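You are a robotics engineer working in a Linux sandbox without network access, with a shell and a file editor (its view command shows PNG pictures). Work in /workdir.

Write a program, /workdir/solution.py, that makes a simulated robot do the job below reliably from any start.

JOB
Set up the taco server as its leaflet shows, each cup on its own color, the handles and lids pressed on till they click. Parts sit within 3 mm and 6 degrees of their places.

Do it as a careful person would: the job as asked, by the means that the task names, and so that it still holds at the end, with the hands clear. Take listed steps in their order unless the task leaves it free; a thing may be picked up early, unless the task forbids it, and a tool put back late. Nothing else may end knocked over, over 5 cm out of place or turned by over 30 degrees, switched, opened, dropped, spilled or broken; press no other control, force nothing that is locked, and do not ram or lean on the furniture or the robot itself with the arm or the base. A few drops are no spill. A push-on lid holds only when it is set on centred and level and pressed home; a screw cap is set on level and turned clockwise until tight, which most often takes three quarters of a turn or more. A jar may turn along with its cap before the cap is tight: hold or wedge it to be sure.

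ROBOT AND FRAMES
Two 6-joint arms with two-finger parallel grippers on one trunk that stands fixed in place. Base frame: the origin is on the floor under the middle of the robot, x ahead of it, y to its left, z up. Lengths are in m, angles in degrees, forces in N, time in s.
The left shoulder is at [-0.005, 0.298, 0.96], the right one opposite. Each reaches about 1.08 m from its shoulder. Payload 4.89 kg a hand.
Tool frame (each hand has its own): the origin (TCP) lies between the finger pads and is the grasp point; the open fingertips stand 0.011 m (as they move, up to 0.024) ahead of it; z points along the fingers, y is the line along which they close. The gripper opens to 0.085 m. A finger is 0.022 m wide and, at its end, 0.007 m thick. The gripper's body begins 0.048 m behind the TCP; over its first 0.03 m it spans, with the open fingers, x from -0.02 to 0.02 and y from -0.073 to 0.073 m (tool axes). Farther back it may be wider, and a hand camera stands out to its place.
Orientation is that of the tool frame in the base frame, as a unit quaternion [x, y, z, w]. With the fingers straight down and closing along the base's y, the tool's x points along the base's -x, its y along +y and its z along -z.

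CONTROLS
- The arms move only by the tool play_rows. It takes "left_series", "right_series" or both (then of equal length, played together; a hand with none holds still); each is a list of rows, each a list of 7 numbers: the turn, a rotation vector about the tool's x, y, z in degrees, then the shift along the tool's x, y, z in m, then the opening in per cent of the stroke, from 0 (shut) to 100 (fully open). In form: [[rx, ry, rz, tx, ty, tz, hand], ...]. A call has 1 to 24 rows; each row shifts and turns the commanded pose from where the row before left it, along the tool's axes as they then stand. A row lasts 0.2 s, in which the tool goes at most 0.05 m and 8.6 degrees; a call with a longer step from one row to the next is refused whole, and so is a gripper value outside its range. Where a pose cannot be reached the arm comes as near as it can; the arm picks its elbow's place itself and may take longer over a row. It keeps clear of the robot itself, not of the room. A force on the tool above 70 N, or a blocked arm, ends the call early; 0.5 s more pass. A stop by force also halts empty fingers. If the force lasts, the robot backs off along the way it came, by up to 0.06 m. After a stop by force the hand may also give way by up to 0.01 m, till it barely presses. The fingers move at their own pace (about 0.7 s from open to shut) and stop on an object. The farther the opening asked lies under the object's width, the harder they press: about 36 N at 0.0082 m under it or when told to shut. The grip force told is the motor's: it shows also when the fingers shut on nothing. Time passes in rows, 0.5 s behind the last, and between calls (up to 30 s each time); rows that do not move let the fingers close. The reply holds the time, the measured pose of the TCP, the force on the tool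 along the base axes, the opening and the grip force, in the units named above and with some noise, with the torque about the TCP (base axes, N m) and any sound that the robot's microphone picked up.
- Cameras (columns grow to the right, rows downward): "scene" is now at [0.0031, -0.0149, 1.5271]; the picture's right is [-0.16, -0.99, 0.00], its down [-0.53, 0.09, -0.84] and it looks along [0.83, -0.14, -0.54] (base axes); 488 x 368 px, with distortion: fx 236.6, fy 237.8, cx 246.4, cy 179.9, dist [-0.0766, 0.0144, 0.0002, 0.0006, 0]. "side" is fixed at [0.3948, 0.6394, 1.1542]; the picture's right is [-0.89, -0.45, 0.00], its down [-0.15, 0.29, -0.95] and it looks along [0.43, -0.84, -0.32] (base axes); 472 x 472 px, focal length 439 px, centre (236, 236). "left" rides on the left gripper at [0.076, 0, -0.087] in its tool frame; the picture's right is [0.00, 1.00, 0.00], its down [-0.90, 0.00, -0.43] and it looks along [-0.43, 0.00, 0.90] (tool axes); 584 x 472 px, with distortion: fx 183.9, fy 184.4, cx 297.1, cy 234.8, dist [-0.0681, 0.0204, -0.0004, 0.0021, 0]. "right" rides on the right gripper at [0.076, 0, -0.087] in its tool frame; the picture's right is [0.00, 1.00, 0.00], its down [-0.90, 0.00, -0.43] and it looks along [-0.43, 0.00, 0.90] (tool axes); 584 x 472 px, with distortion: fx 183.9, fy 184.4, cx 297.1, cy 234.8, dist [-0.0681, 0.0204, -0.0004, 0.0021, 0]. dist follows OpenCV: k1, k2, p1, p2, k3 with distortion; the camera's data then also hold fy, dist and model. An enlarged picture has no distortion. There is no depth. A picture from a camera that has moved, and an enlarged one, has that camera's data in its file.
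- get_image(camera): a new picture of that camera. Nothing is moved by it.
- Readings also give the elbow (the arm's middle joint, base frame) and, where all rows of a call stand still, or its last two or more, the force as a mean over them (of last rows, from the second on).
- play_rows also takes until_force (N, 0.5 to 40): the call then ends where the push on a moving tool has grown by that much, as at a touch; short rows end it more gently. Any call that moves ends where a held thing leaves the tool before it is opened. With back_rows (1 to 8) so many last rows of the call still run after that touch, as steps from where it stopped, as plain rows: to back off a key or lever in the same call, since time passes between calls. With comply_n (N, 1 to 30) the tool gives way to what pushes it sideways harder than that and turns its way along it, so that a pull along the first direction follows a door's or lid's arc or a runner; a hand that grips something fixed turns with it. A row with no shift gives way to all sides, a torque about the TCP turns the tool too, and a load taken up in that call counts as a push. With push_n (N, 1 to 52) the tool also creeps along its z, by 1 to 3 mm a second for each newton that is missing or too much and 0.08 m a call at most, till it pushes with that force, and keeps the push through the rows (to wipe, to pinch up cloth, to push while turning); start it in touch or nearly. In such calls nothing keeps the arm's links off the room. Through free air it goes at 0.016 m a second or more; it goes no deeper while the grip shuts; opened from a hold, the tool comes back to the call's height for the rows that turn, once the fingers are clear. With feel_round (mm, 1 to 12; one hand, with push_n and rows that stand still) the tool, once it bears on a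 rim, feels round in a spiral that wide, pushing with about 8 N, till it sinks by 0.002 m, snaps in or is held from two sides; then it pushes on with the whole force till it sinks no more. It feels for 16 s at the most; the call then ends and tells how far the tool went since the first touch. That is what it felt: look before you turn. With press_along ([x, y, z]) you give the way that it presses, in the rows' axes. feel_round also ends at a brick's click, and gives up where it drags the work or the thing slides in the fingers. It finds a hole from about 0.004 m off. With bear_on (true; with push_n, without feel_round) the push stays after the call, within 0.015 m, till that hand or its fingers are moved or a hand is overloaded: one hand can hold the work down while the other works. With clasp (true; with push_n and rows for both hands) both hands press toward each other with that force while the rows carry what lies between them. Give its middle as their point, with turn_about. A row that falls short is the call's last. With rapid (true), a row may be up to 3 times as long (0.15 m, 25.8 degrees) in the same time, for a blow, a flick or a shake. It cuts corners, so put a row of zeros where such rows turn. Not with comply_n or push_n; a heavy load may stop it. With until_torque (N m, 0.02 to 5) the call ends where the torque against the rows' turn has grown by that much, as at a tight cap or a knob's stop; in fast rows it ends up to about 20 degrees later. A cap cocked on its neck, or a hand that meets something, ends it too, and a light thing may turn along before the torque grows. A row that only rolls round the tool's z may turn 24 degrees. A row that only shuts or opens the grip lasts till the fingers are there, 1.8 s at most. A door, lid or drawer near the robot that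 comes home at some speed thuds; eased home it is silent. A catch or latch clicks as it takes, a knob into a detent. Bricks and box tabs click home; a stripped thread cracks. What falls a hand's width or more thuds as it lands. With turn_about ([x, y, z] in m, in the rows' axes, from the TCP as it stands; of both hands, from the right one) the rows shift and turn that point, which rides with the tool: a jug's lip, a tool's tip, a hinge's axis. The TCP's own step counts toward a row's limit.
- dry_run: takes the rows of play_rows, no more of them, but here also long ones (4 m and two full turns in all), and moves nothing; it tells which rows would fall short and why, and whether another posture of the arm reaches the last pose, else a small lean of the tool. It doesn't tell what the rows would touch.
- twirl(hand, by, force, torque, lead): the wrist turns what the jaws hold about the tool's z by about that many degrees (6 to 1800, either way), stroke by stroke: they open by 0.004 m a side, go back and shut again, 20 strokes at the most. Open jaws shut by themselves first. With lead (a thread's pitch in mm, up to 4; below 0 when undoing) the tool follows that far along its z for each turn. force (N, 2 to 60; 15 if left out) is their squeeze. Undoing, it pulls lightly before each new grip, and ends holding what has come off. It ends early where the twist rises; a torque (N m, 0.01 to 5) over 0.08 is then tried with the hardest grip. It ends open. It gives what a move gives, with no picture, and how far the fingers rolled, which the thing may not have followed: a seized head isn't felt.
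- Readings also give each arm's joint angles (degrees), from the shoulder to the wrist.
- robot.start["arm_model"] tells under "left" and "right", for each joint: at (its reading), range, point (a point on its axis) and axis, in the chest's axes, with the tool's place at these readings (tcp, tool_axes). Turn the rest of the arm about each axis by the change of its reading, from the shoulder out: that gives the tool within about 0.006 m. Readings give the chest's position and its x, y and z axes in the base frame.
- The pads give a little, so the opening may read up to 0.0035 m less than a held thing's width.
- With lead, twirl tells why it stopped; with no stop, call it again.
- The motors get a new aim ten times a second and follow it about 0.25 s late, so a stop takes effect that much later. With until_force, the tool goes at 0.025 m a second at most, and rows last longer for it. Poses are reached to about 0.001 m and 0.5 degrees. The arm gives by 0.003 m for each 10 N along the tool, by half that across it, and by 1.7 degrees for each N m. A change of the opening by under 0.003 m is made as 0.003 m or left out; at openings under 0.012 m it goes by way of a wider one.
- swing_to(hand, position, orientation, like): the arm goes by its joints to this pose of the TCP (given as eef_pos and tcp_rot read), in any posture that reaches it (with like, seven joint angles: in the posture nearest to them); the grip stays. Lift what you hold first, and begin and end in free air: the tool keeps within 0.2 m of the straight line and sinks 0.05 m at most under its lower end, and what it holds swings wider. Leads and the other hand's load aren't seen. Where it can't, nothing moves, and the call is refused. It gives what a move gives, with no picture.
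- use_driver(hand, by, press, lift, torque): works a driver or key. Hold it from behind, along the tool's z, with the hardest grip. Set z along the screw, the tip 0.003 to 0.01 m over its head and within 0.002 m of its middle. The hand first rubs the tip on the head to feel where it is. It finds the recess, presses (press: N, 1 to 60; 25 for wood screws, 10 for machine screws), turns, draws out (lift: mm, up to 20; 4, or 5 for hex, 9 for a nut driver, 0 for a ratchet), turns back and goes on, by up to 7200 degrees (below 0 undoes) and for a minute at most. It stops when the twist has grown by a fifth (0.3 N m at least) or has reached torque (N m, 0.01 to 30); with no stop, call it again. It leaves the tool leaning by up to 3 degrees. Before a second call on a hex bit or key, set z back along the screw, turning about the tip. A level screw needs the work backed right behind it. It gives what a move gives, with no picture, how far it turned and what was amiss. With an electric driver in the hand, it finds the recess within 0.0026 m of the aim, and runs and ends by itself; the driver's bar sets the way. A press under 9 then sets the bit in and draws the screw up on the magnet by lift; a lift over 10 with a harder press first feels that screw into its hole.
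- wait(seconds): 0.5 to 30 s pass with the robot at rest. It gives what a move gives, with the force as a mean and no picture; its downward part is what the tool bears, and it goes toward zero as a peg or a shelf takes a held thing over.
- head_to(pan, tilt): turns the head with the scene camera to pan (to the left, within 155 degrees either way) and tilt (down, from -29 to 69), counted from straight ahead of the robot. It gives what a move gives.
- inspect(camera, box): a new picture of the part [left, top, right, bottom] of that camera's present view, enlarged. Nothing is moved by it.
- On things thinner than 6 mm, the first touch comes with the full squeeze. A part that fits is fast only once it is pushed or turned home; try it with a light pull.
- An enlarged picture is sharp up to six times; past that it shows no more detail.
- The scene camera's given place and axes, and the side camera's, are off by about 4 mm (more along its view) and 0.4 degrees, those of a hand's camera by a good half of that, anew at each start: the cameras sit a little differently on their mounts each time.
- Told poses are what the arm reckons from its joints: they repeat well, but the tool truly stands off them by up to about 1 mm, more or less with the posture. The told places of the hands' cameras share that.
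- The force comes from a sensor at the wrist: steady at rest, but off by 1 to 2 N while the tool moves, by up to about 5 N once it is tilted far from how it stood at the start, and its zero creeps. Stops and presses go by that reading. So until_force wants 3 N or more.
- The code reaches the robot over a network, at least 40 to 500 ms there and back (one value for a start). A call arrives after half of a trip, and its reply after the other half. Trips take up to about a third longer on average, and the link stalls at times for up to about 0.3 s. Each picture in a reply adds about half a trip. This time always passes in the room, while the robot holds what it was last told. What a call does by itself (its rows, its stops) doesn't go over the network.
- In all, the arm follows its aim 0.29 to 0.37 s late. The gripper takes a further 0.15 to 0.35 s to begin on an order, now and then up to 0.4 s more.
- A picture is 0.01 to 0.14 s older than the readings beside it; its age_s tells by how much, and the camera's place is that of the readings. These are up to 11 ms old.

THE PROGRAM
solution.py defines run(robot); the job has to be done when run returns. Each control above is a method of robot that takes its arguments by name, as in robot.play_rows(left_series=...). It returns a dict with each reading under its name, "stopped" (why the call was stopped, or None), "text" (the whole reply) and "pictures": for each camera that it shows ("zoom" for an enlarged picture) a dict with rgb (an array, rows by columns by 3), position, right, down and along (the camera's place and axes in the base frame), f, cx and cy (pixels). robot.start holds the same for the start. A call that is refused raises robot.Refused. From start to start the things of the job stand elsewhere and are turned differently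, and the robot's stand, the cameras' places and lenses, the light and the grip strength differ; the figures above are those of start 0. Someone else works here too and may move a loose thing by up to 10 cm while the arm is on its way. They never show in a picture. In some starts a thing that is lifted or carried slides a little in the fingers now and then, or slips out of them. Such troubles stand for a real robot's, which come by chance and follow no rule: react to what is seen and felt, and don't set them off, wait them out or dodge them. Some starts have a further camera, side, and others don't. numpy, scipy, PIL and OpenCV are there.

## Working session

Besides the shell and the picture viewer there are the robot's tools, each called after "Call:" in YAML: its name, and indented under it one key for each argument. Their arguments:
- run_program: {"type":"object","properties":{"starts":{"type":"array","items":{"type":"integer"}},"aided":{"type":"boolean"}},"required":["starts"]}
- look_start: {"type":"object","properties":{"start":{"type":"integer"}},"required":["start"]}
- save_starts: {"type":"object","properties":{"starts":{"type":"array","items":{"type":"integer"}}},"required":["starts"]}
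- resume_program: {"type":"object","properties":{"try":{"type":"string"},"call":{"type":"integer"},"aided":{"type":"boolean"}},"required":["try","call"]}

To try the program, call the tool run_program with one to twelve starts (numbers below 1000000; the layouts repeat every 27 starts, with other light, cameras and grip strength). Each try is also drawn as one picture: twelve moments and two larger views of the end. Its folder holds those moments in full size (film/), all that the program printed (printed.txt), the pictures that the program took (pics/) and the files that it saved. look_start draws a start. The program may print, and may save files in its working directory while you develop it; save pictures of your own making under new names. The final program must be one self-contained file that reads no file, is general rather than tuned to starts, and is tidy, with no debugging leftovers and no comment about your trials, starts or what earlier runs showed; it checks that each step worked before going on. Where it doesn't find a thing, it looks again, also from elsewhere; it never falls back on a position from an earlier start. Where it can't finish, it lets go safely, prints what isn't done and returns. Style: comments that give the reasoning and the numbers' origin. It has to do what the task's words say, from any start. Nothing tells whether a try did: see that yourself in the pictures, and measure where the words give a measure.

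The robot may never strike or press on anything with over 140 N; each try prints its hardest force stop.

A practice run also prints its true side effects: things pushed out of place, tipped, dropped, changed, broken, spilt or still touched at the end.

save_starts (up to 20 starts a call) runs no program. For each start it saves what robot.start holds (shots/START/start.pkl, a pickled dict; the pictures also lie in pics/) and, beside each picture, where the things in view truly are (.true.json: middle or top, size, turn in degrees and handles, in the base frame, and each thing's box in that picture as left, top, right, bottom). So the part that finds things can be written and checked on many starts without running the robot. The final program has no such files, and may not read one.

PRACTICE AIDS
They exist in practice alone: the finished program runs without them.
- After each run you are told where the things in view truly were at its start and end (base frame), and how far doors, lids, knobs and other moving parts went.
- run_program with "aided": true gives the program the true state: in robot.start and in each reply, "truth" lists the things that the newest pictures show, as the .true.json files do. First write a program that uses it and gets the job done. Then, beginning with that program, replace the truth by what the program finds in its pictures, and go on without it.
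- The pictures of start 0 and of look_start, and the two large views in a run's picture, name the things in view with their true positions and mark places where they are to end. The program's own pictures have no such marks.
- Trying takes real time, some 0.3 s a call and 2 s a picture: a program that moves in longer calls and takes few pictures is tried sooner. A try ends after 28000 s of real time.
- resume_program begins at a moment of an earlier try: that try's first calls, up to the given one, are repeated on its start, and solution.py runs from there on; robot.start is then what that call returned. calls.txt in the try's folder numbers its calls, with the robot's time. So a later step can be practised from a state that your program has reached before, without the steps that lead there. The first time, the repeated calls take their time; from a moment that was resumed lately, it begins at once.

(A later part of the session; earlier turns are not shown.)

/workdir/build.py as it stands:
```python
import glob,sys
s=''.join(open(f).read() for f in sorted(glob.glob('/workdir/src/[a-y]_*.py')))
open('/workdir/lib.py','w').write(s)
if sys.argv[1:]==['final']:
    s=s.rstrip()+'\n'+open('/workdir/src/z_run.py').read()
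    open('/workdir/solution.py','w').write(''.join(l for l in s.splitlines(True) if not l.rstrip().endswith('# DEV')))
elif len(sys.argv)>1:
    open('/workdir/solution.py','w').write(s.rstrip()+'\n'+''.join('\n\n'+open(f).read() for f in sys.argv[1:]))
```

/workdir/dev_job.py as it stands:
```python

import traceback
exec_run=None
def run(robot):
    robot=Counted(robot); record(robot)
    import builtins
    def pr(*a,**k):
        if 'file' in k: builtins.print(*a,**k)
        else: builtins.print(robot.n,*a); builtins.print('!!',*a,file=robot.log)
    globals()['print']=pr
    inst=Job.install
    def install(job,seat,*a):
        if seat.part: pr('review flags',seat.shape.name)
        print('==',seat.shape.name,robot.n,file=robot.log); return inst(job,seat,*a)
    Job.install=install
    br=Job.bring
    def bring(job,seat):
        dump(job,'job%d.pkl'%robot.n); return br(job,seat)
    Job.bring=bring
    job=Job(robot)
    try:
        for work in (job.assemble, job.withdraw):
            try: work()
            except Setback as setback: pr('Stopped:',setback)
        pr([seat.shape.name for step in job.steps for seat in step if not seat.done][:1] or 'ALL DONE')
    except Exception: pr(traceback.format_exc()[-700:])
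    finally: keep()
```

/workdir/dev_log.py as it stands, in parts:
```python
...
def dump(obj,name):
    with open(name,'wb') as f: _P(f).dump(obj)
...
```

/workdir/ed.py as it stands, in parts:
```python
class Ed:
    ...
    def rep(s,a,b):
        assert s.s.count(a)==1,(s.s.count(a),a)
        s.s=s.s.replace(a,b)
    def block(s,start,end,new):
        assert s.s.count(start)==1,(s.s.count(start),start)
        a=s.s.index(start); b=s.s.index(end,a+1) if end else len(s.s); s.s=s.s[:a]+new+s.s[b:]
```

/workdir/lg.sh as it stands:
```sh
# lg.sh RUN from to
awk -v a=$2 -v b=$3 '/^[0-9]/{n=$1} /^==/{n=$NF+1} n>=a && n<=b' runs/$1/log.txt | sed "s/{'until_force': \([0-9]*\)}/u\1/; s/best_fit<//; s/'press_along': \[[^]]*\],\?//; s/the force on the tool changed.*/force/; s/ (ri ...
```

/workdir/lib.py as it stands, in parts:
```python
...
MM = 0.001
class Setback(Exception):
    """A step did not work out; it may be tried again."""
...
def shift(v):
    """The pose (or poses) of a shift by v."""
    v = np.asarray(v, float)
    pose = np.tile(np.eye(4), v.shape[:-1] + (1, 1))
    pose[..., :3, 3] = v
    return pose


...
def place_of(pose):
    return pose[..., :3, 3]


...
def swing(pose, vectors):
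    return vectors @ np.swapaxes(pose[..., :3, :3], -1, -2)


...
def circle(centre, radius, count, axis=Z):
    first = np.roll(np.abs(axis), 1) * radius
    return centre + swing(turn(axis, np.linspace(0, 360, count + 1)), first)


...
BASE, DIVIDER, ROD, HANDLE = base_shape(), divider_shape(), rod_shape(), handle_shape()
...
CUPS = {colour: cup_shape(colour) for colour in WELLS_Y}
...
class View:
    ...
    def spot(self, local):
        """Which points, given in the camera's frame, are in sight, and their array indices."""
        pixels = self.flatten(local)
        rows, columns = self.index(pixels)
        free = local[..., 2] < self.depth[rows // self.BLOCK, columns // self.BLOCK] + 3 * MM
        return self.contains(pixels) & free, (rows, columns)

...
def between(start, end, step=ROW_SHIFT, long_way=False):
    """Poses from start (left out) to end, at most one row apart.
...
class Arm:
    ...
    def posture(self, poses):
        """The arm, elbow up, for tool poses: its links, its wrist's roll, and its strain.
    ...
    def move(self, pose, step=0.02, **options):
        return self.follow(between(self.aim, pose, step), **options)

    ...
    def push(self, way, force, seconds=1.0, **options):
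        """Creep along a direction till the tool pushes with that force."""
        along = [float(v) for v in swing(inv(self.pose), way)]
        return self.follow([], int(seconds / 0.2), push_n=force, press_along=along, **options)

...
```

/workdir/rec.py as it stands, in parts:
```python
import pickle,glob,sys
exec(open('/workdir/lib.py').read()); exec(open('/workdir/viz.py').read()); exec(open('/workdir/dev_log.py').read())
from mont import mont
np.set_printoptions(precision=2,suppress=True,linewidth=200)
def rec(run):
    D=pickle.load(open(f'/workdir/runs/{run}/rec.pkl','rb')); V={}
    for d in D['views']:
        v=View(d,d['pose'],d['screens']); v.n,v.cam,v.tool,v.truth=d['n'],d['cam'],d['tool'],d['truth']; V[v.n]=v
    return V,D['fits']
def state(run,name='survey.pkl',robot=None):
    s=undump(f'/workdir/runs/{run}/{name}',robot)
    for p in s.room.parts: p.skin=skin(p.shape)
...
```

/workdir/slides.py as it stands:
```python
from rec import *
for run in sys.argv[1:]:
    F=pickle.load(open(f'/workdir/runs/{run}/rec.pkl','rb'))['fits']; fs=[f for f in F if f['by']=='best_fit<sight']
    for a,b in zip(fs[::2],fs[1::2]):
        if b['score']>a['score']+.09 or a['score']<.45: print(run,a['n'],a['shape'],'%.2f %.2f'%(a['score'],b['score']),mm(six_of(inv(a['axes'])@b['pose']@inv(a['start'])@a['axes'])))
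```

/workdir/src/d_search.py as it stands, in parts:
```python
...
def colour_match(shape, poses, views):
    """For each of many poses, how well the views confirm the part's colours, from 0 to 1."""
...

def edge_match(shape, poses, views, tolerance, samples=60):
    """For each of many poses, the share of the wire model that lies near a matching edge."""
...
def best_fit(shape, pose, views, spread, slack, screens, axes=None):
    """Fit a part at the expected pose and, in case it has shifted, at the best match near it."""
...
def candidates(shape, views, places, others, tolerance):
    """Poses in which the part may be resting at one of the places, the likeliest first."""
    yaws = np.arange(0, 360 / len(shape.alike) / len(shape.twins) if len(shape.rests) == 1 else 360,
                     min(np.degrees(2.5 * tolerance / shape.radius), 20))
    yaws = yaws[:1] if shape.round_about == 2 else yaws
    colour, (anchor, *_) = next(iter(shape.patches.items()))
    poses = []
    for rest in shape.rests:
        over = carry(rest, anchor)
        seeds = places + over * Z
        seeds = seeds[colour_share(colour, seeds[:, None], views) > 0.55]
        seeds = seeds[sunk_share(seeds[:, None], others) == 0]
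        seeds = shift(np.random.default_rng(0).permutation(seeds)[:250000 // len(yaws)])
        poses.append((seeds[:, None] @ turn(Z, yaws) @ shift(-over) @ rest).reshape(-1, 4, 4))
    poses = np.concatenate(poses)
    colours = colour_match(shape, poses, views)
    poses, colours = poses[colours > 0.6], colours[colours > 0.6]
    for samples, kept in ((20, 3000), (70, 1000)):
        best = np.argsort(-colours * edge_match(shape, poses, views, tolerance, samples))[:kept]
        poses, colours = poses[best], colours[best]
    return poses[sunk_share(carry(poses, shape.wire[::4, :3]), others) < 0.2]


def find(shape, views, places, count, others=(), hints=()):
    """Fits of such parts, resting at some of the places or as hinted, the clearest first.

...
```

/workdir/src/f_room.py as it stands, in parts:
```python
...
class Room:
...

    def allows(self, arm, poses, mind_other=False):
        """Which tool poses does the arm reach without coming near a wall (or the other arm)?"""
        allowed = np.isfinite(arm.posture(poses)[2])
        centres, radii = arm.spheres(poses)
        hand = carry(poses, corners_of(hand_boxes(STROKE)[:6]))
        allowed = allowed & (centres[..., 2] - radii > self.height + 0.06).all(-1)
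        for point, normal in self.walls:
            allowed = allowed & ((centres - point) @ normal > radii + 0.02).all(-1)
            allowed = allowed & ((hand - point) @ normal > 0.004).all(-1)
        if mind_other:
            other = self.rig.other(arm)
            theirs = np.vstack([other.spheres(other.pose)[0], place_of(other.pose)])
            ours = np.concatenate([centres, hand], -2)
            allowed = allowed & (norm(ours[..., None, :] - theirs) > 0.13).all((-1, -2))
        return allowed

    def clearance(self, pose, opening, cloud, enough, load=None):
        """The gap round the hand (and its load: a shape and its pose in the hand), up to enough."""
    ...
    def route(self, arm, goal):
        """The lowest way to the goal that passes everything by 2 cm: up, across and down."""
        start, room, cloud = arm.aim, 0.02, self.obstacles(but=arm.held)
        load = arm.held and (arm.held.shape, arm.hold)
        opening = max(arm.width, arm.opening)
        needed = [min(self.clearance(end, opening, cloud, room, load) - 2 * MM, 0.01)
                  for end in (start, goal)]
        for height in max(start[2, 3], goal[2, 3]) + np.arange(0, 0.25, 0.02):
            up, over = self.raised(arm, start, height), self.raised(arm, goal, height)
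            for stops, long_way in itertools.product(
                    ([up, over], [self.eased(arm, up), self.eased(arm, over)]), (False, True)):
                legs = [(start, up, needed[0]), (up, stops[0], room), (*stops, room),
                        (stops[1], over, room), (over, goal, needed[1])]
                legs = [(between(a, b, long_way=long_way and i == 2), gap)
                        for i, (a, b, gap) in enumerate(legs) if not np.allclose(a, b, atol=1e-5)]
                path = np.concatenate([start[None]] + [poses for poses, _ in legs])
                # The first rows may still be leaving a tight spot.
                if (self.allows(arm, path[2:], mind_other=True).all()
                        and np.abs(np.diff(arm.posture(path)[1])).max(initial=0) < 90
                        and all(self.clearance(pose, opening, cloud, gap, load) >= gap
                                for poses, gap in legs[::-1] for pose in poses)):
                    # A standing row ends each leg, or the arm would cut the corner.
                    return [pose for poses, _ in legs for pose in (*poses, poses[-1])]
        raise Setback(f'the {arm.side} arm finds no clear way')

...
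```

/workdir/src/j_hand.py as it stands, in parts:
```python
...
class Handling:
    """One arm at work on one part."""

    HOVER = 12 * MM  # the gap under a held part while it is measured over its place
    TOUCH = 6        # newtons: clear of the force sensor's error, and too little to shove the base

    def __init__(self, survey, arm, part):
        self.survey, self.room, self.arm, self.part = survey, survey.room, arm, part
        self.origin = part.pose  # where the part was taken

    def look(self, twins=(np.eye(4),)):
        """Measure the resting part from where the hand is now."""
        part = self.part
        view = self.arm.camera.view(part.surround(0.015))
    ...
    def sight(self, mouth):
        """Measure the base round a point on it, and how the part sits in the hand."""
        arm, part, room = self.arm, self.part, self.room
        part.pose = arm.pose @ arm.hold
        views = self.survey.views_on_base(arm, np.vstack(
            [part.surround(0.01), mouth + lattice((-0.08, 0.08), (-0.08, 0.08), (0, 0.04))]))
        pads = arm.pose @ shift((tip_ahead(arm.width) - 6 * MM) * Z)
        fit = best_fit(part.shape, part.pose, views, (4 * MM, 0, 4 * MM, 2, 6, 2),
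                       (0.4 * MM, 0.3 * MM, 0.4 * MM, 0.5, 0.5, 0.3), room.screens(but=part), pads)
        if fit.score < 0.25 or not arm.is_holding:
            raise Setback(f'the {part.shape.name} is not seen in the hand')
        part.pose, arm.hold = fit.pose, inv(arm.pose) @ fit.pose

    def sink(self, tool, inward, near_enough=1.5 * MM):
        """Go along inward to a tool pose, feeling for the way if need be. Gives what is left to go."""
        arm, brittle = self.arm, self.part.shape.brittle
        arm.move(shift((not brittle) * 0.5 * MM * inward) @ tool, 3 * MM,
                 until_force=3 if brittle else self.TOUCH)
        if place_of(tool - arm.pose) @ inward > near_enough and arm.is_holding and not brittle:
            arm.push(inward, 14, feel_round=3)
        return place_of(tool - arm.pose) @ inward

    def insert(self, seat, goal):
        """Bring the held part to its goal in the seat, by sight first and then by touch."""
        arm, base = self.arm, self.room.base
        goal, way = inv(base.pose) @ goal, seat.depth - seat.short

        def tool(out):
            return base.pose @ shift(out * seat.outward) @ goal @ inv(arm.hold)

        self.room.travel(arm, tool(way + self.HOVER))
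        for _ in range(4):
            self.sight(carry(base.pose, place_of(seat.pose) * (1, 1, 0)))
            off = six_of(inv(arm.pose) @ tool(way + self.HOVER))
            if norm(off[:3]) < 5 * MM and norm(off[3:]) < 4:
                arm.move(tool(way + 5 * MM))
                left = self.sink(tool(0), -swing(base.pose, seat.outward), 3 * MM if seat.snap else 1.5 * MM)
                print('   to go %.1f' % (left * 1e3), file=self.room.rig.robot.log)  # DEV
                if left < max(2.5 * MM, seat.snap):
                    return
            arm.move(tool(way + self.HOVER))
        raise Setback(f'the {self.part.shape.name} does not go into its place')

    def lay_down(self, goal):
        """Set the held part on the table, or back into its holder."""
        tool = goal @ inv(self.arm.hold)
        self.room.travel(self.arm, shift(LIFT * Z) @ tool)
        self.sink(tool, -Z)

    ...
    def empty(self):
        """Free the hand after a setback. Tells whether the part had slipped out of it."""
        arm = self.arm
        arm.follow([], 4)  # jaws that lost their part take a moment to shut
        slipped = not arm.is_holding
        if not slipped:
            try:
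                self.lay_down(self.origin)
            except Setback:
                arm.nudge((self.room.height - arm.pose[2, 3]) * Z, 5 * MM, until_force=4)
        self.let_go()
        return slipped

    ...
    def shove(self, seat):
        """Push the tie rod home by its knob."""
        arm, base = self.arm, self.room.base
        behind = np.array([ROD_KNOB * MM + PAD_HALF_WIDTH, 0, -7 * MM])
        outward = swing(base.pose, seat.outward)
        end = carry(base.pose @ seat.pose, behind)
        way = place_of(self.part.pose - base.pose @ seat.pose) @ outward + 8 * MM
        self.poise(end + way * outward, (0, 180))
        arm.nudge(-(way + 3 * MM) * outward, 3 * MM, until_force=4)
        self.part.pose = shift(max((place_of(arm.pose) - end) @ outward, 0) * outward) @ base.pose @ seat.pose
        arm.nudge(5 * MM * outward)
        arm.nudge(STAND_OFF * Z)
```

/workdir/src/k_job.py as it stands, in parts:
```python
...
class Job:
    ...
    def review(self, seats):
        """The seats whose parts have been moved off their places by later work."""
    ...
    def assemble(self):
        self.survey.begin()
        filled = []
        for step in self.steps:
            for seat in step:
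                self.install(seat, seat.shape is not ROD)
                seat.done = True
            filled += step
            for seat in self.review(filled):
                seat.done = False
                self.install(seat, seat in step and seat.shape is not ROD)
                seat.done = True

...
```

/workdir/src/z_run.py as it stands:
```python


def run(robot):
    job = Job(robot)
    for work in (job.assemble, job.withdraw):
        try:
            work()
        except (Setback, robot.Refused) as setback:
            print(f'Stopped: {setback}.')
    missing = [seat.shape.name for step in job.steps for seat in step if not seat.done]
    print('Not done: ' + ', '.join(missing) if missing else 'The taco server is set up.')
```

```bash
cd /workdir && cat > e1.py <<'E'
from ed import Ed
with Ed('d_search.py') as e:
    e.block("    colours = colour_match(shape, poses, views)\n    poses, colours","    return poses[sunk_share",'''    for samples, kept in ((20, 3000), (70, 1000)):
        match = np.zeros(len(poses))
        for batch in np.array_split(np.arange(len(poses)), len(poses) // 10000 + 1):  # to save memory
            colours = colour_match(shape, poses[batch], views)
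            batch, colours = batch[colours > 0.6], colours[colours > 0.6]
            match[batch] = colours * edge_match(shape, poses[batch], views, tolerance, samples)
        poses = poses[np.argsort(-match)[:min(kept, np.count_nonzero(match))]]
''')
with Ed('f_room.py') as e:
    e.block("                legs = [(between(a, b, long_way","        raise Setback(f'the {arm.side} arm finds no clear","""                legs = [(between(a, b, long_way=long_way and i == 2), gap)
                        for i, (a, b, gap) in enumerate(legs) if i == 0 or not np.allclose(a, b, atol=1e-5)]
                path = np.concatenate([poses for poses, _ in legs])
                # The first leg may be leaving a tight spot.
                if (self.allows(arm, path[len(legs[0][0]) - 1:], mind_other=True, leeway=5 * MM).all()
                        and np.abs(np.diff(arm.posture(path)[1])).max(initial=0) < 90
                        and all(self.clearance(pose, opening, cloud, gap, load) >= gap
                                for poses, gap in legs[::-1] for pose in poses)):
                    # A standing row ends each leg, or the arm would cut the corner.
                    return [pose for poses, _ in legs for pose in (*poses, poses[-1])]
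""")
    e.rep("def allows(self, arm, poses, mind_other=False):","def allows(self, arm, poses, mind_other=False, leeway=0.0):")
    e.rep("> radii + 0.02).all","> radii + 0.02 - leeway).all")
    e.rep("> 0.004).all","> 0.004 - 0.5 * leeway).all")
    e.rep("np.arange(0, 0.25, 0.02)","np.arange(0, 0.25, 0.01)")
    e.rep("arm.aim, 0.02, self","arm.aim, 0.015, self")
    e.rep("passes everything by 2 cm","passes everything by 15 mm")
with Ed('j_hand.py') as e:
    e.rep("""        fit = best_fit(part.shape, part.pose, views, (4 * MM, 0, 4 * MM, 2, 6, 2),
                       (0.4 * MM, 0.3 * MM, 0.4 * MM, 0.5, 0.5, 0.3), room""","""        # A part slides and turns in the plane of the pads; only a round bar can also roll in them.
        roll = 2 if part.shape is HANDLE else 0
        fit = best_fit(part.shape, part.pose, views, (4 * MM, 0.7 * MM, 4 * MM, roll, 6, roll),
                       (0.6 * MM, 0.6 * MM, 0.6 * MM, 0.2, 0.5, 0.2), room""")
    e.block("    def sink(","    def insert(",'''    def sink(self, tool, inward, near_enough):
        """Go along inward to a tool pose, feeling for the way if need be. Gives what is left to go."""
        arm, brittle = self.arm, self.part.shape.brittle
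        gentle = brittle or inward[2] > -0.5  # a level push of 6 N slides the base
        arm.move(shift((not brittle) * 0.5 * MM * inward) @ tool, 3 * MM,
                 until_force=self.GENTLE if gentle else self.TOUCH)
        if place_of(tool - arm.pose) @ inward > near_enough and arm.is_holding and not gentle:
            arm.push(inward, 14, feel_round=3)
        return place_of(tool - arm.pose) @ inward

''')
    e.rep("    TOUCH = 6        # newtons: clear of the force sensor's error, and too little to shove the base\n",
          "    TOUCH, GENTLE = 6, 3.5  # newtons; the force sensor errs by up to 2 N\n")
    e.rep("""        for _ in range(4):
            self.sight""","""        # Each new try aims a little to another side.
        asides = iter(np.r_[[0 * Z], circle(0 * Z, 1.5 * MM, 4, seat.outward)[::-1]])
        for _ in range(6):
            self.sight""")
    e.rep("""                arm.move(tool(way + 5 * MM))
                left = self.sink(tool(0), -swing(base.pose, seat.outward), 3 * MM if seat.snap else 1.5 * MM)
""","""                aside = shift(swing(base.pose, next(asides)))
                arm.move(aside @ tool(way + 5 * MM))
                left = self.sink(aside @ tool(0), -swing(base.pose, seat.outward),
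                                 3 * MM if seat.snap else 1.5 * MM)
""")
    e.rep("self.sink(tool, -Z)","self.sink(tool, -Z, 4 * MM)")
    e.rep("3 * MM, until_force=4)\n        self.part.pose","3 * MM, until_force=self.GENTLE)\n        self.part.pose")
    e.rep("5 * MM, until_force=4)","5 * MM, until_force=self.GENTLE)")
with Ed('k_job.py') as e:
    e.rep("""            filled += step
            for seat in self.review(filled):
""","""            # A lid hides its cup's rim.
            filled = [seat for seat in filled if seat.shape not in CUPS.values()] + step
            for seat in self.review(filled):
""")
E
python3 e1.py; python3 build.py dev_log.py dev_job.py; python3 t38.py | tail -1; bash dry.sh | cut -c1-100 | head -20; grep -h misfit runs/022_start{2,4,9,13}/log.txt | awk '$(NF-1)>.0017 {printf "%s ",$0}' | sed 's/  *misfit//g' | cut -c1-900
```

```text
board 415 7; divider 415 7; shell 415 5; spoon 455 10; white cup 455 2; red cup 455 1; green cup 455 1; tie rod 467 6; handle 467 6; lid 467 2; 484
010_start0 240 116 1671 8s
013_start1 232 115 1577 8s
013_start2 242 116 1679 10s
013_start7 246 116 1743 10s
014_start3 232 115 1565 8s
013_start9 243 116 1701 11s
013_start11 247 117 1754 12s
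013_start13 244 115 1866 9s
013_start17 246 116 1730 10s
014_start6 233 115 1576 8s
 tie rod 0.0400 0.5 tie rod 0.0430 0.2 lid 0.0021 0.1 white cup 0.0028 0.5 red cup 0.0033 0.2 red cup 0.0036 0.2 red cup 0.0037 0.2 red cup 0.0038 0.2 red cup 0.0038 0.2 red cup 0.0037 0.2 red cup 0.0038 0.3 red cup 0.0037 0.3 red cup 0.0037 0.3 tie rod 0.0425 0.1 handle 0.0019 0.3 white cup 0.0033 0.4 green cup 0.0034 0.4 white cup 0.0034 0.4 white cup 0.0034 0.4 white cup 0.0035 0.4 white cup 0.0035 0.4 white cup 0.0035 0.3 white cup 0.0036 0.3 white cup 0.0035 0.3 white cup 0.0036 0.2 tie rod 0.0446 0.4 lid 0.0019 0.2 lid 0.0020 0.2 white cup 0.0030 0.4 red cup 0.0030 0.2 red cup 0.0032 0.2 red cup 0.0034 0.3 red cup 0.0035 0.3 red cup 0.0035 0.3 red cup 0.0036 0.3 red cup 0.0036 0.4 red cup 0.0036 0.4 red cup 0.0037 0.4 
```

```bash
cd /workdir && python3 - <<'E'
s=open('dev_job.py').read()
s=s.replace("else: builtins.print(robot.n,*a);","else: builtins.print(robot.n,' '.join(map(str,a)).replace('Trying again: ','').replace('the right arm did not get there: ','').replace('; the commanded pose is now the measured one','')); dump(job,'job%d.pkl'%robot.n);")
open('dev_job.py','w').write(s)
E
python3 build.py dev_log.py dev_job.py; rm -rf runs/019_* runs/020_start3 runs/022_start{0,7,11}; df -h . | tail -1
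```

```text
/dev/vda        252G  3.3G   78G   5% /
```

Call:
run_program:
  starts: [0,1,7,11,5]
  aided: true

```text
start 0: the program ran to its end; ended at 1086 s after 380 calls; force stops 0; side effects: none; picture: runs/023_start0/film.png
truly, at the start (base frame, m): taco server base middle [0.776, -0.265, 0.75], turned -91.0 degrees; rack divider middle [0.699, 0.065, 0.77], turned -98.0 degrees; rack divider middle [0.694, 0.03, 0.77], turned -98.0 degrees; rack divider middle [0.689, -0.006, 0.77], turned -98.0 degrees; rack divider middle [0.684, -0.042, 0.77], turned -98.0 degrees; taco shell middle [0.69, 0.136, 0.767], turned 100.0 degrees; taco shell middle [0.882, 0.007, 0.775], turned -86.0 degrees; taco shell middle [0.886, -0.047, 0.775], turned -86.0 degrees; tie rod middle [0.908, -0.29, 0.766], turned -180.0 degrees; guacamole cup middle [0.725, -0.484, 0.759], turned 88.0 degrees; dip spoon middle [0.948, -0.35, 0.79], turned -90.0 degrees; salsa cup middle [0.805, -0.681, 0.759], turned 119.0 degrees; dip spoon middle [0.948, -0.385, 0.79], turned -90.0 degrees; sour cream cup middle [0.82, -0.586, 0.759], turned 76.0 degrees; dip spoon middle [0.948, -0.42, 0.79], turned -90.0 degrees; carrying handle middle [0.943, 0.158, 0.747], turned 166.0 degrees
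truly, at the end (base frame, m): taco server base middle [0.776, -0.265, 0.75], turned -91.0 degrees; rack divider middle [0.775, -0.286, 0.776], turned -90.0 degrees; rack divider middle [0.778, -0.254, 0.763], turned -59.0 degrees; rack divider middle [0.689, -0.006, 0.77], turned -98.0 degrees; rack divider middle [0.684, -0.042, 0.77], turned -98.0 degrees; taco shell middle [0.69, 0.136, 0.767], turned 100.0 degrees; taco shell middle [0.882, 0.007, 0.775], turned -86.0 degrees; taco shell middle [0.886, -0.047, 0.775], turned -86.0 degrees; tie rod middle [0.908, -0.29, 0.766], turned -180.0 degrees; guacamole cup middle [0.725, -0.484, 0.759], turned 88.0 degrees; dip spoon middle [0.948, -0.35, 0.79], turned -90.0 degrees; salsa cup middle [0.805, -0.681, 0.759], turned 119.0 degrees; dip spoon middle [0.948, -0.385, 0.79], turned -90.0 degrees; sour cream cup middle [0.82, -0.586, 0.759], turned 76.0 degrees; dip spoon middle [0.948, -0.42, 0.79], turned -90.0 degrees; carrying handle middle [0.943, 0.158, 0.747], turned 166.0 degrees
69 stopped in row 14 (right hand): the held thing left the tool.
98 no divider is in sight and in reach.
126 the divider is not where it was.
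153 no divider is in sight and in reach.
224 the divider does not go into its place.
274 the divider does not go into its place.
324 the divider does not go into its place.
374 the divider does not go into its place.
379 Stopped: the divider could not be put in
380 ['divider']

start 1: the program ran to its end; ended at 1235 s after 611 calls; force stops 0; side effects: taco shell2 broken; picture: runs/023_start1/film.png
truly, at the start (base frame, m): taco server base middle [0.742, -0.315, 0.75], turned -91.0 degrees; rack divider middle [0.685, 0.028, 0.77], turned -78.0 degrees; rack divider middle [0.693, -0.007, 0.77], turned -78.0 degrees; rack divider middle [0.7, -0.042, 0.77], turned -78.0 degrees; rack divider middle [0.707, -0.078, 0.77], turned -78.0 degrees; taco shell middle [0.912, 0.08, 0.767], turned -99.0 degrees; taco shell middle [0.908, -0.053, 0.775], turned -85.0 degrees; taco shell middle [0.913, -0.107, 0.775], turned -85.0 degrees; tie rod middle [0.896, -0.359, 0.766], turned 177.0 degrees; guacamole cup middle [0.742, -0.655, 0.759], turned 15.0 degrees; dip spoon middle [0.933, -0.421, 0.79], turned -93.0 degrees; salsa cup middle [1.106, -0.61, 0.759], turned -35.0 degrees; dip spoon middle [0.931, -0.456, 0.79], turned -93.0 degrees; sour cream cup middle [1.051, -0.734, 0.759], turned 152.0 degrees; dip spoon middle [0.93, -0.491, 0.79], turned -93.0 degrees; carrying handle middle [0.942, -0.247, 0.771], turned -3.0 degrees
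truly, at the end (base frame, m): taco server base middle [0.74, -0.315, 0.75], turned -91.0 degrees; rack divider middle [0.74, -0.335, 0.776], turned -91.0 degrees; rack divider middle [0.74, -0.291, 0.776], turned -91.0 degrees; rack divider middle [0.741, -0.247, 0.776], turned -91.0 degrees; rack divider middle [0.742, -0.203, 0.776], turned -91.0 degrees; taco shell middle [0.741, -0.225, 0.787], turned -91.0 degrees; taco shell middle [0.74, -0.314, 0.787], turned -92.0 degrees; taco shell middle [-3.0, -5.5, -59.972], turned -85.0 degrees; tie rod middle [0.81, -0.274, 0.785], turned 179.0 degrees; guacamole cup middle [0.803, -0.392, 0.77], turned 82.0 degrees; dip spoon middle [0.803, -0.436, 0.791], turned -91.0 degrees; salsa cup middle [0.74, -0.392, 0.77], turned -27.0 degrees; dip spoon middle [0.674, -0.434, 0.791], turned -91.0 degrees; sour cream cup middle [0.676, -0.39, 0.77], turned -171.0 degrees; dip spoon middle [0.739, -0.436, 0.791], turned -91.0 degrees; carrying handle middle [0.738, -0.463, 0.774], turned -91.0 degrees
305 the spoon did not come along.
422 the jaws missed the shell.
424 the shell is not where it was.
454 the shell is not where it was.
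484 the shell is not where it was.
513 the shell is not where it was.
543 the shell is not where it was.
573 the shell is not where it was.
609 the jaws missed the shell.
609 Stopped: the shell could not be put in
611 ['shell']

start 7: the program ran to its end; ended at 839 s after 450 calls; force stops 0; side effects: none; picture: runs/023_start7/film.png
truly, at the start (base frame, m): taco server base middle [0.765, -0.33, 0.75], turned -90.0 degrees; rack divider middle [0.704, -0.013, 0.77], turned -87.0 degrees; rack divider middle [0.706, -0.049, 0.77], turned -87.0 degrees; rack divider middle [0.709, -0.085, 0.77], turned -87.0 degrees; rack divider middle [0.711, -0.121, 0.77], turned -87.0 degrees; taco shell middle [0.72, 0.057, 0.767], turned -100.0 degrees; taco shell middle [0.882, -0.064, 0.775], turned -93.0 degrees; taco shell middle [0.879, -0.118, 0.775], turned -93.0 degrees; tie rod middle [0.922, -0.388, 0.766], turned -173.0 degrees; guacamole cup middle [0.673, -0.688, 0.759], turned -71.0 degrees; dip spoon middle [0.969, -0.442, 0.79], turned -83.0 degrees; salsa cup middle [0.816, -0.601, 0.759], turned -42.0 degrees; dip spoon middle [0.974, -0.477, 0.79], turned -83.0 degrees; sour cream cup middle [0.819, -0.728, 0.759], turned 79.0 degrees; dip spoon middle [0.978, -0.512, 0.79], turned -83.0 degrees; carrying handle middle [1.062, -0.111, 0.747], turned 92.0 degrees
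truly, at the end (base frame, m): taco server base middle [0.765, -0.33, 0.75], turned -90.0 degrees; rack divider middle [0.765, -0.35, 0.776], turned -90.0 degrees; rack divider middle [0.765, -0.306, 0.776], turned -90.0 degrees; rack divider middle [0.765, -0.262, 0.776], turned -90.0 degrees; rack divider middle [0.765, -0.218, 0.776], turned -90.0 degrees; taco shell middle [0.764, -0.328, 0.787], turned -90.0 degrees; taco shell middle [0.766, -0.239, 0.787], turned -89.0 degrees; taco shell middle [0.766, -0.283, 0.787], turned -90.0 degrees; tie rod middle [0.834, -0.288, 0.785], turned -180.0 degrees; guacamole cup middle [0.83, -0.406, 0.77], turned -84.0 degrees; dip spoon middle [0.829, -0.45, 0.791], turned -90.0 degrees; salsa cup middle [0.765, -0.406, 0.77], turned -34.0 degrees; dip spoon middle [0.765, -0.45, 0.791], turned -90.0 degrees; sour cream cup middle [0.701, -0.407, 0.77], turned 114.0 degrees; dip spoon middle [0.702, -0.45, 0.791], turned -89.0 degrees; carrying handle middle [0.765, -0.478, 0.774], turned -90.0 degrees
261 stopped in row 5 (right hand): the held thing left the tool.
450 ALL DONE

start 11: the program ran to its end; ended at 999 s after 489 calls; force stops 0; side effects: mixer base was pushed out of place; picture: runs/023_start11/film.png
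truly, at the start (base frame, m): taco server base middle [0.763, -0.368, 0.75], turned -86.0 degrees; rack divider middle [0.723, -0.042, 0.77], turned -104.0 degrees; rack divider middle [0.715, -0.077, 0.77], turned -104.0 degrees; rack divider middle [0.706, -0.112, 0.77], turned -104.0 degrees; rack divider middle [0.697, -0.147, 0.77], turned -104.0 degrees; taco shell middle [0.973, 0.008, 0.767], turned -175.0 degrees; taco shell middle [0.881, -0.096, 0.775], turned -82.0 degrees; taco shell middle [0.889, -0.149, 0.775], turned -82.0 degrees; tie rod middle [0.908, -0.39, 0.766], turned -180.0 degrees; guacamole cup middle [0.787, -0.593, 0.759], turned -88.0 degrees; dip spoon middle [0.948, -0.45, 0.79], turned -90.0 degrees; salsa cup middle [0.96, -0.593, 0.759], turned -7.0 degrees; dip spoon middle [0.948, -0.485, 0.79], turned -90.0 degrees; sour cream cup middle [1.068, -0.669, 0.759], turned 134.0 degrees; dip spoon middle [0.948, -0.52, 0.79], turned -90.0 degrees; carrying handle middle [0.976, -0.232, 0.747], turned 30.0 degrees
truly, at the end (base frame, m): taco server base middle [0.763, -0.368, 0.75], turned -86.0 degrees; rack divider middle [0.762, -0.344, 0.776], turned -86.0 degrees; rack divider middle [0.759, -0.3, 0.776], turned -86.0 degrees; rack divider middle [0.756, -0.256, 0.776], turned -86.0 degrees; rack divider middle [0.765, -0.388, 0.776], turned -86.0 degrees; taco shell middle [0.757, -0.278, 0.787], turned -86.0 degrees; taco shell middle [0.764, -0.366, 0.787], turned -86.0 degrees; taco shell middle [0.76, -0.322, 0.787], turned -86.0 degrees; tie rod middle [0.829, -0.321, 0.785], turned -176.0 degrees; guacamole cup middle [0.833, -0.44, 0.77], turned -106.0 degrees; dip spoon middle [0.835, -0.483, 0.791], turned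 -86.0 degrees; salsa cup middle [0.768, -0.443, 0.77], turned 6.0 degrees; dip spoon middle [0.772, -0.487, 0.791], turned -86.0 degrees; sour cream cup middle [0.704, -0.448, 0.77], turned 124.0 degrees; dip spoon middle [0.707, -0.491, 0.791], turned -87.0 degrees; carrying handle middle [0.773, -0.516, 0.774], turned -86.0 degrees
197 stopped in row 6 (right hand): the held thing left the tool.
395 the fingers met something on their way to the shell.
433 the jaws missed the shell.
489 ALL DONE

start 5: the program ran to its end; ended at 1399 s after 656 calls; force stops 0; side effects: none; picture: runs/023_start5/film.png
truly, at the start (base frame, m): taco server base middle [0.737, -0.328, 0.75], turned -100.0 degrees; rack divider middle [0.691, 0.017, 0.77], turned -86.0 degrees; rack divider middle [0.693, -0.019, 0.77], turned -86.0 degrees; rack divider middle [0.696, -0.055, 0.77], turned -86.0 degrees; rack divider middle [0.698, -0.091, 0.77], turned -86.0 degrees; taco shell middle [0.924, 0.036, 0.775], turned -91.0 degrees; taco shell middle [0.923, -0.018, 0.775], turned -91.0 degrees; taco shell middle [0.922, -0.072, 0.775], turned -91.0 degrees; tie rod middle [0.894, -0.342, 0.766], turned -179.0 degrees; guacamole cup middle [0.931, -0.577, 0.759], turned -94.0 degrees; dip spoon middle [0.936, -0.401, 0.79], turned -89.0 degrees; salsa cup middle [0.655, -0.576, 0.759], turned 145.0 degrees; dip spoon middle [0.936, -0.436, 0.79], turned -89.0 degrees; sour cream cup middle [0.754, -0.582, 0.759], turned -57.0 degrees; dip spoon middle [0.937, -0.471, 0.79], turned -89.0 degrees; carrying handle middle [0.932, -0.226, 0.771], turned 1.0 degrees
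truly, at the end (base frame, m): taco server base middle [0.737, -0.328, 0.75], turned -99.0 degrees; rack divider middle [0.733, -0.347, 0.776], turned -99.0 degrees; rack divider middle [0.74, -0.304, 0.776], turned -99.0 degrees; rack divider middle [0.748, -0.26, 0.776], turned -99.0 degrees; rack divider middle [0.755, -0.217, 0.776], turned -99.0 degrees; taco shell middle [0.751, -0.239, 0.787], turned -100.0 degrees; taco shell middle [0.736, -0.325, 0.787], turned -99.0 degrees; taco shell middle [0.922, -0.072, 0.775], turned -91.0 degrees; tie rod middle [0.811, -0.297, 0.785], turned 171.0 degrees; guacamole cup middle [0.788, -0.413, 0.77], turned -55.0 degrees; dip spoon middle [0.717, -0.446, 0.791], turned -99.0 degrees; salsa cup middle [0.725, -0.403, 0.77], turned -174.0 degrees; dip spoon middle [0.78, -0.457, 0.791], turned -99.0 degrees; sour cream cup middle [0.662, -0.392, 0.77], turned -48.0 degrees; dip spoon middle [0.654, -0.436, 0.791], turned -99.0 degrees; carrying handle middle [0.761, -0.182, 0.774], turned -100.0 degrees
129 the divider does not go into its place.
143 the divider did not come along.
172 no divider is in sight and in reach.
473 no shell is in sight and in reach.
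499 no shell is in sight and in reach.
525 no shell is in sight and in reach.
551 no shell is in sight and in reach.
577 no shell is in sight and in reach.
603 no shell is in sight and in reach.
629 no shell is in sight and in reach.
655 no shell is in sight and in reach.
655 Stopped: the shell could not be put in
656 ['shell']
```

```bash
cd /workdir; f() { echo "-- $1"; bash lg.sh 023_start$1 $2 $3 ${4:-120} | grep -v "fit base"; }; f 0 66 70; f 1 302 307; f 1 419 422; f 7 259 261; f 11 195 197
```

```text
-- 0
66 r 4 21.1 u10 [.6944, .0301, .8031] F [.5, .1, -.4] w .0181 .1 
67 r 1 .0 [.6943, .0301, .8031] F [.1, -.1, -.2] w .0059 35.4 
68 r 5 .0 [.6946, .0303, .8277] F [.5, .2, -1.0] w .0059 34.7 
69 r 16 .0 [.7748, -.2413, .8398] F [.6, .1, .2] w .0 29.1 stopped in row 14: the held thing left the tool 
!! Trying again: the right arm did not get there: stopped in row 14: the held thing left the tool.
70 r 4 .0 [.7752, -.2414, .84] F [.7, .2, -.2] w .0 28.6 
-- 1
302 r 4 19.2 [.9328, -.4221, .8871] F [.0, -.4, .0] w .0159 .0 
303 r 4 19.2 u10 [.9328, -.422, .8367] F [-.2, .0, -.1] w .0159 .0 
304 r 1 .0 [.9328, -.422, .8368] F [-.6, .0, .0] w .0041 25.1 
305 r 5 .0 [.9328, -.4219, .8612] F [-.5, .1, .3] w .0 23.9 stopped in row 5: the held thing left the tool 
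!! Trying again: the spoon did not come along.
306 r 4 .0 [.9328, -.4219, .8612] F [-.2, .1, -.1] w .0 23.4 
307 r 1 19.2 [.9328, -.4219, .8612] F [-.2, -.1, -.1] w .0159 .1 
-- 1
419 r 1 44.9 [.9094, -.1073, .8231] F [-.1, -.4, -.3] w .0383 .2 
420 r 1 38.8 [.9094, -.1073, .8231] F [.0, -.5, -.3] w .0332 .1 
421 r 1 54.3 [.9094, -.1073, .8231] F [-.3, -.7, -.6] w .0464 .1 
422 r 7 54.3 [.8955, -.1087, .8711] F [-.2, .2, -.2] w .0464 .0 
!! Trying again: the jaws missed the shell.
-- 7
259 r 1 8.8 [.9096, -.7213, .7774] F [-1.8, -2.3, -.3] w .0176 35.1 
260 r 5 8.8 [.9095, -.7214, .802] F [-1.2, -.9, -.9] w .0176 35.3 
261 r 17 8.8 [.8765, -.6725, .8585] F [-1.4, -2.1, -.2] w .008 .2 stopped in row 5: the held thing left the tool 
!! Trying again: the right arm did not get there: stopped in row 5: the held thing left the tool.
-- 11
195 r 1 58.0 [1.0628, -.6686, .7848] F [-1.2, .4, -1.6] w .0536 19.1 
196 r 5 58.0 [1.0629, -.6685, .8092] F [-.7, .3, -2.9] w .0536 19.6 
197 r 19 58.0 [.9875, -.6224, .8664] F [-.6, .6, -2.5] w .0496 .2 thud stopped in row 6: the held thing left the tool 
!! Trying again: the right arm did not get there: stopped in row 6: the held thing left the tool.
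```

```bash
cd /workdir && f() { echo "-- $1"; bash lg.sh 023_start$1 $2 $3 ${4:-120} | grep -v "fit base"; }; f 11 391 395; f 11 429 433; f 5 96 108; f 5 140 145; python3 slides.py 023_start{0,1,5,7,11} | head -24
```

```text
-- 11
391 l 6 59.0 [.962, .0497, .8416] F [-1.5, 2.7, -1.2] w .0504 .0 
 fit shell look .79 [58] [-.6 .6 -0. -0. 0. -.3]
 fit shell look .84 [59] [-.6 2.1 -0. 1.2 .2 -.6]
393 l 4 54.3 [.9629, .0492, .8417] F [-1.6, 2.4, -1.1] w .0464 .0 
394 l 4 54.3 u10 [.9739, .0249, .8363] F [-2.5, 1.8, -1.7] w .0464 .0 stopped in row 3 (left hand): the arm was blocked 
395 l 3 54.3 [.9624, .0495, .8397] F [-1.5, 1.8, -1.6] w .0464 .1 
!! Trying again: the fingers met something on their way to the shell.
-- 11
429 l 1 39.1 [.9724, .0153, .826] F [-1.9, 2.8, -1.2] w .0332 .0 
430 l 1 44.9 [.9722, .0161, .8253] F [-1.7, 2.6, -1.6] w .0384 .2 
431 l 1 38.8 [.973, .0154, .8262] F [-1.8, 2.5, -1.3] w .0332 .1 
432 l 1 54.3 [.9726, .016, .8249] F [-1.7, 2.1, -1.3] w .0464 .0 
433 l 6 54.3 [.9635, .0516, .8418] F [-1.9, 2.1, -1.8] w .0464 .0 
!! Trying again: the jaws missed the shell.
-- 5
96 r 11 25.8 [.698, -.0907, .8514] F [.0, .0, -.6] w .022 .1 
 fit divider look .93 [48] [ .1 .1 -.1 -.1 0. -0. ]
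 fit divider look .93 [48] [ .1 .1 -.1 -.1 0. -0. ]
98 r 4 21.1 [.6979, -.0907, .8515] F [-.3, .1, -.5] w .018 .1 
99 r 4 21.1 u10 [.6982, -.0897, .8007] F [-.6, -.2, .0] w .018 .0 
100 r 1 .0 [.6982, -.0897, .8007] F [-.2, .1, -.1] w .006 37.8 
101 r 5 .0 [.698, -.0899, .8258] F [-.2, .0, -1.1] w .006 37.4 
102 r 10 .0 [.7557, -.2162, .8282] F [.4, -.3, -.2] w .006 37.1 
 fit divider sight .42 [22, 63] [-.8 -0. -.1 0. 0. -0. ]
 fit divider sight .66 [22, 63] [-.4 4.5 -5.1 6.9 0. .1]
105 r 2 .0 [.7574, -.2167, .8338] F [-.6, .0, -.9] w .006 36.7 
 fit divider sight .59 [22, 66] [-.3 -0. -.1 .1 0. .1]
 fit divider sight .66 [22, 67] [-.2 -.9 -3.1 -.6 -0. .1]
108 r 2 .0 [.7567, -.217, .8283] F [-2.6, -.1, 3.0] w .006 37.2 
-- 5
140 r 4 21.1 [.7059, -.0914, .8542] F [-.3, -.9, -.4] w .018 .1 
141 r 4 21.1 u10 [.6996, -.0909, .8046] F [.0, -.4, -.3] w .018 .0 
142 r 1 .0 [.6996, -.0908, .8046] F [-.5, -.4, -.4] w .006 37.5 
143 r 5 .0 [.6998, -.0911, .8294] F [-.6, .2, -1.0] w .0 31.4 stopped in row 5: the held thing left the tool 
!! Trying again: the divider did not come along.
144 r 4 .0 [.6999, -.091, .8294] F [-.8, .0, -1.1] w .0 31.6 
145 r 1 21.1 [.6998, -.091, .8294] F [-.5, .0, -1.1] w .018 .1 
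023_start0 264 divider 0.55 0.64 [-0.4  0.2  1.8 -0.   0.2  0. ]
023_start0 320 divider 0.56 0.67 [ 0.5  0.2 -2.1  0.  -0.1  0. ]
023_start0 364 divider 0.52 0.64 [ 0.3  0.1 -1.6  0.   1.   0. ]
023_start0 370 divider 0.54 0.65 [ 0.6 -0.1 -1.7 -0.   0.6 -0. ]
023_start1 266 lid 0.59 0.68 [-0.1 -0.2 -2.3  0.  -0.1 -0. ]
023_start1 359 spoon 0.77 0.88 [-1.7 -0.7 -0.1  0.1  0.5 -0. ]
023_start1 374 spoon 0.60 0.79 [-2.1 -0.8 -0.2  0.1  0.3  0. ]
023_start5 104 divider 0.42 0.66 [-0.9  0.4  5.3  0.  -6.9 -0.1]
023_start5 122 divider 0.63 0.74 [ 0.2 -0.3  2.9 -0.   0.5 -0.1]
023_start5 403 spoon 0.88 0.97 [-1.   0.6  1.3 -0.   0.1  0. ]
023_start5 467 shell 0.59 0.68 [ 1.  -0.4  2.1 -0.  -2.   0. ]
023_start7 154 handle 0.55 0.71 [-0.6 -0.  -2.8 -0.7  2.   0. ]
023_start7 190 handle 0.44 0.70 [ 0.8 -0.4  0.1 -1.9  0.7 -2.9]
023_start7 301 lid 0.48 0.59 [ 0.3 -0.7 -1.9  0.   0.2 -0. ]
023_start11 177 handle 0.51 0.70 [-0.8 -0.1 -1.   1.4  3.6  1.9]
023_start11 446 shell 0.55 0.75 [-1.2 -1.4 -0.5  0.   0.2 -0. ]
```

```bash
cd /workdir && ls && wc -l src/*.py && cat build.py && ls runs 2>/dev/null | tail -30
```

```text
E4.pkl
build.py
cam.py
data.py
dev_close.py
dev_collect.py
dev_job.py
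dev_log.py
dev_res.py
dev_survey.py
dry.py
dry.sh
dry_fail.pkl
e1.py
ed.py
exlib.py
lay.py
lg.sh
lib.py
log.txt
mock.py
mont.py
o.txt
o1.txt
o2.txt
pics
rec.py
res.sh
runs
shots
show.py
slides.py
solution.py
src
start0
t1.py
t10.py
t11.py
t12.py
t13.py
t13.sh
t14.py
t15.py
t16.py
t17.py
t18.py
t19.py
t2.py
t20.py
t21.py
t22.py
t23.py
t24.py
t25.py
t25.sh
t26.py
t27.py
t28.py
t29.py
t3.py
t30.py
t31.py
t32.py
t33.py
t34.py
t35.py
t36.py
t37.py
t38.py
t4.py
t5.py
t6.py
t7.py
t8.py
t9.py
tr.py
viz.py
zoom.py
  137 src/a_head.py
  317 src/b_shapes.py
  266 src/c_vision.py
  165 src/d_search.py
  237 src/e_arm.py
  229 src/f_room.py
  156 src/g_survey.py
  180 src/h_grips.py
   41 src/i_seats.py
  174 src/j_hand.py
  166 src/k_job.py
   11 src/z_run.py
 2079 total
import glob,sys
s=''.join(open(f).read() for f in sorted(glob.glob('/workdir/src/[a-y]_*.py')))
open('/workdir/lib.py','w').write(s)
if sys.argv[1:]==['final']:
    s=s.rstrip()+'\n'+open('/workdir/src/z_run.py').read()
    open('/workdir/solution.py','w').write(''.join(l for l in s.splitlines(True) if not l.rstrip().endswith('# DEV')))
elif len(sys.argv)>1:
    open('/workdir/solution.py','w').write(s.rstrip()+'\n'+''.join('\n\n'+open(f).read() for f in sys.argv[1:]))
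009_start58
009_start85
010_start0
011_start0
013_start1
013_start11
013_start13
013_start17
013_start2
013_start7
013_start9
014_start3
014_start6
015_start3
016_start3
017_start3
018_start6
020_start6
021_start3
021_start6
022_start1
022_start13
022_start2
022_start4
022_start9
023_start0
023_start1
023_start11
023_start5
023_start7
```

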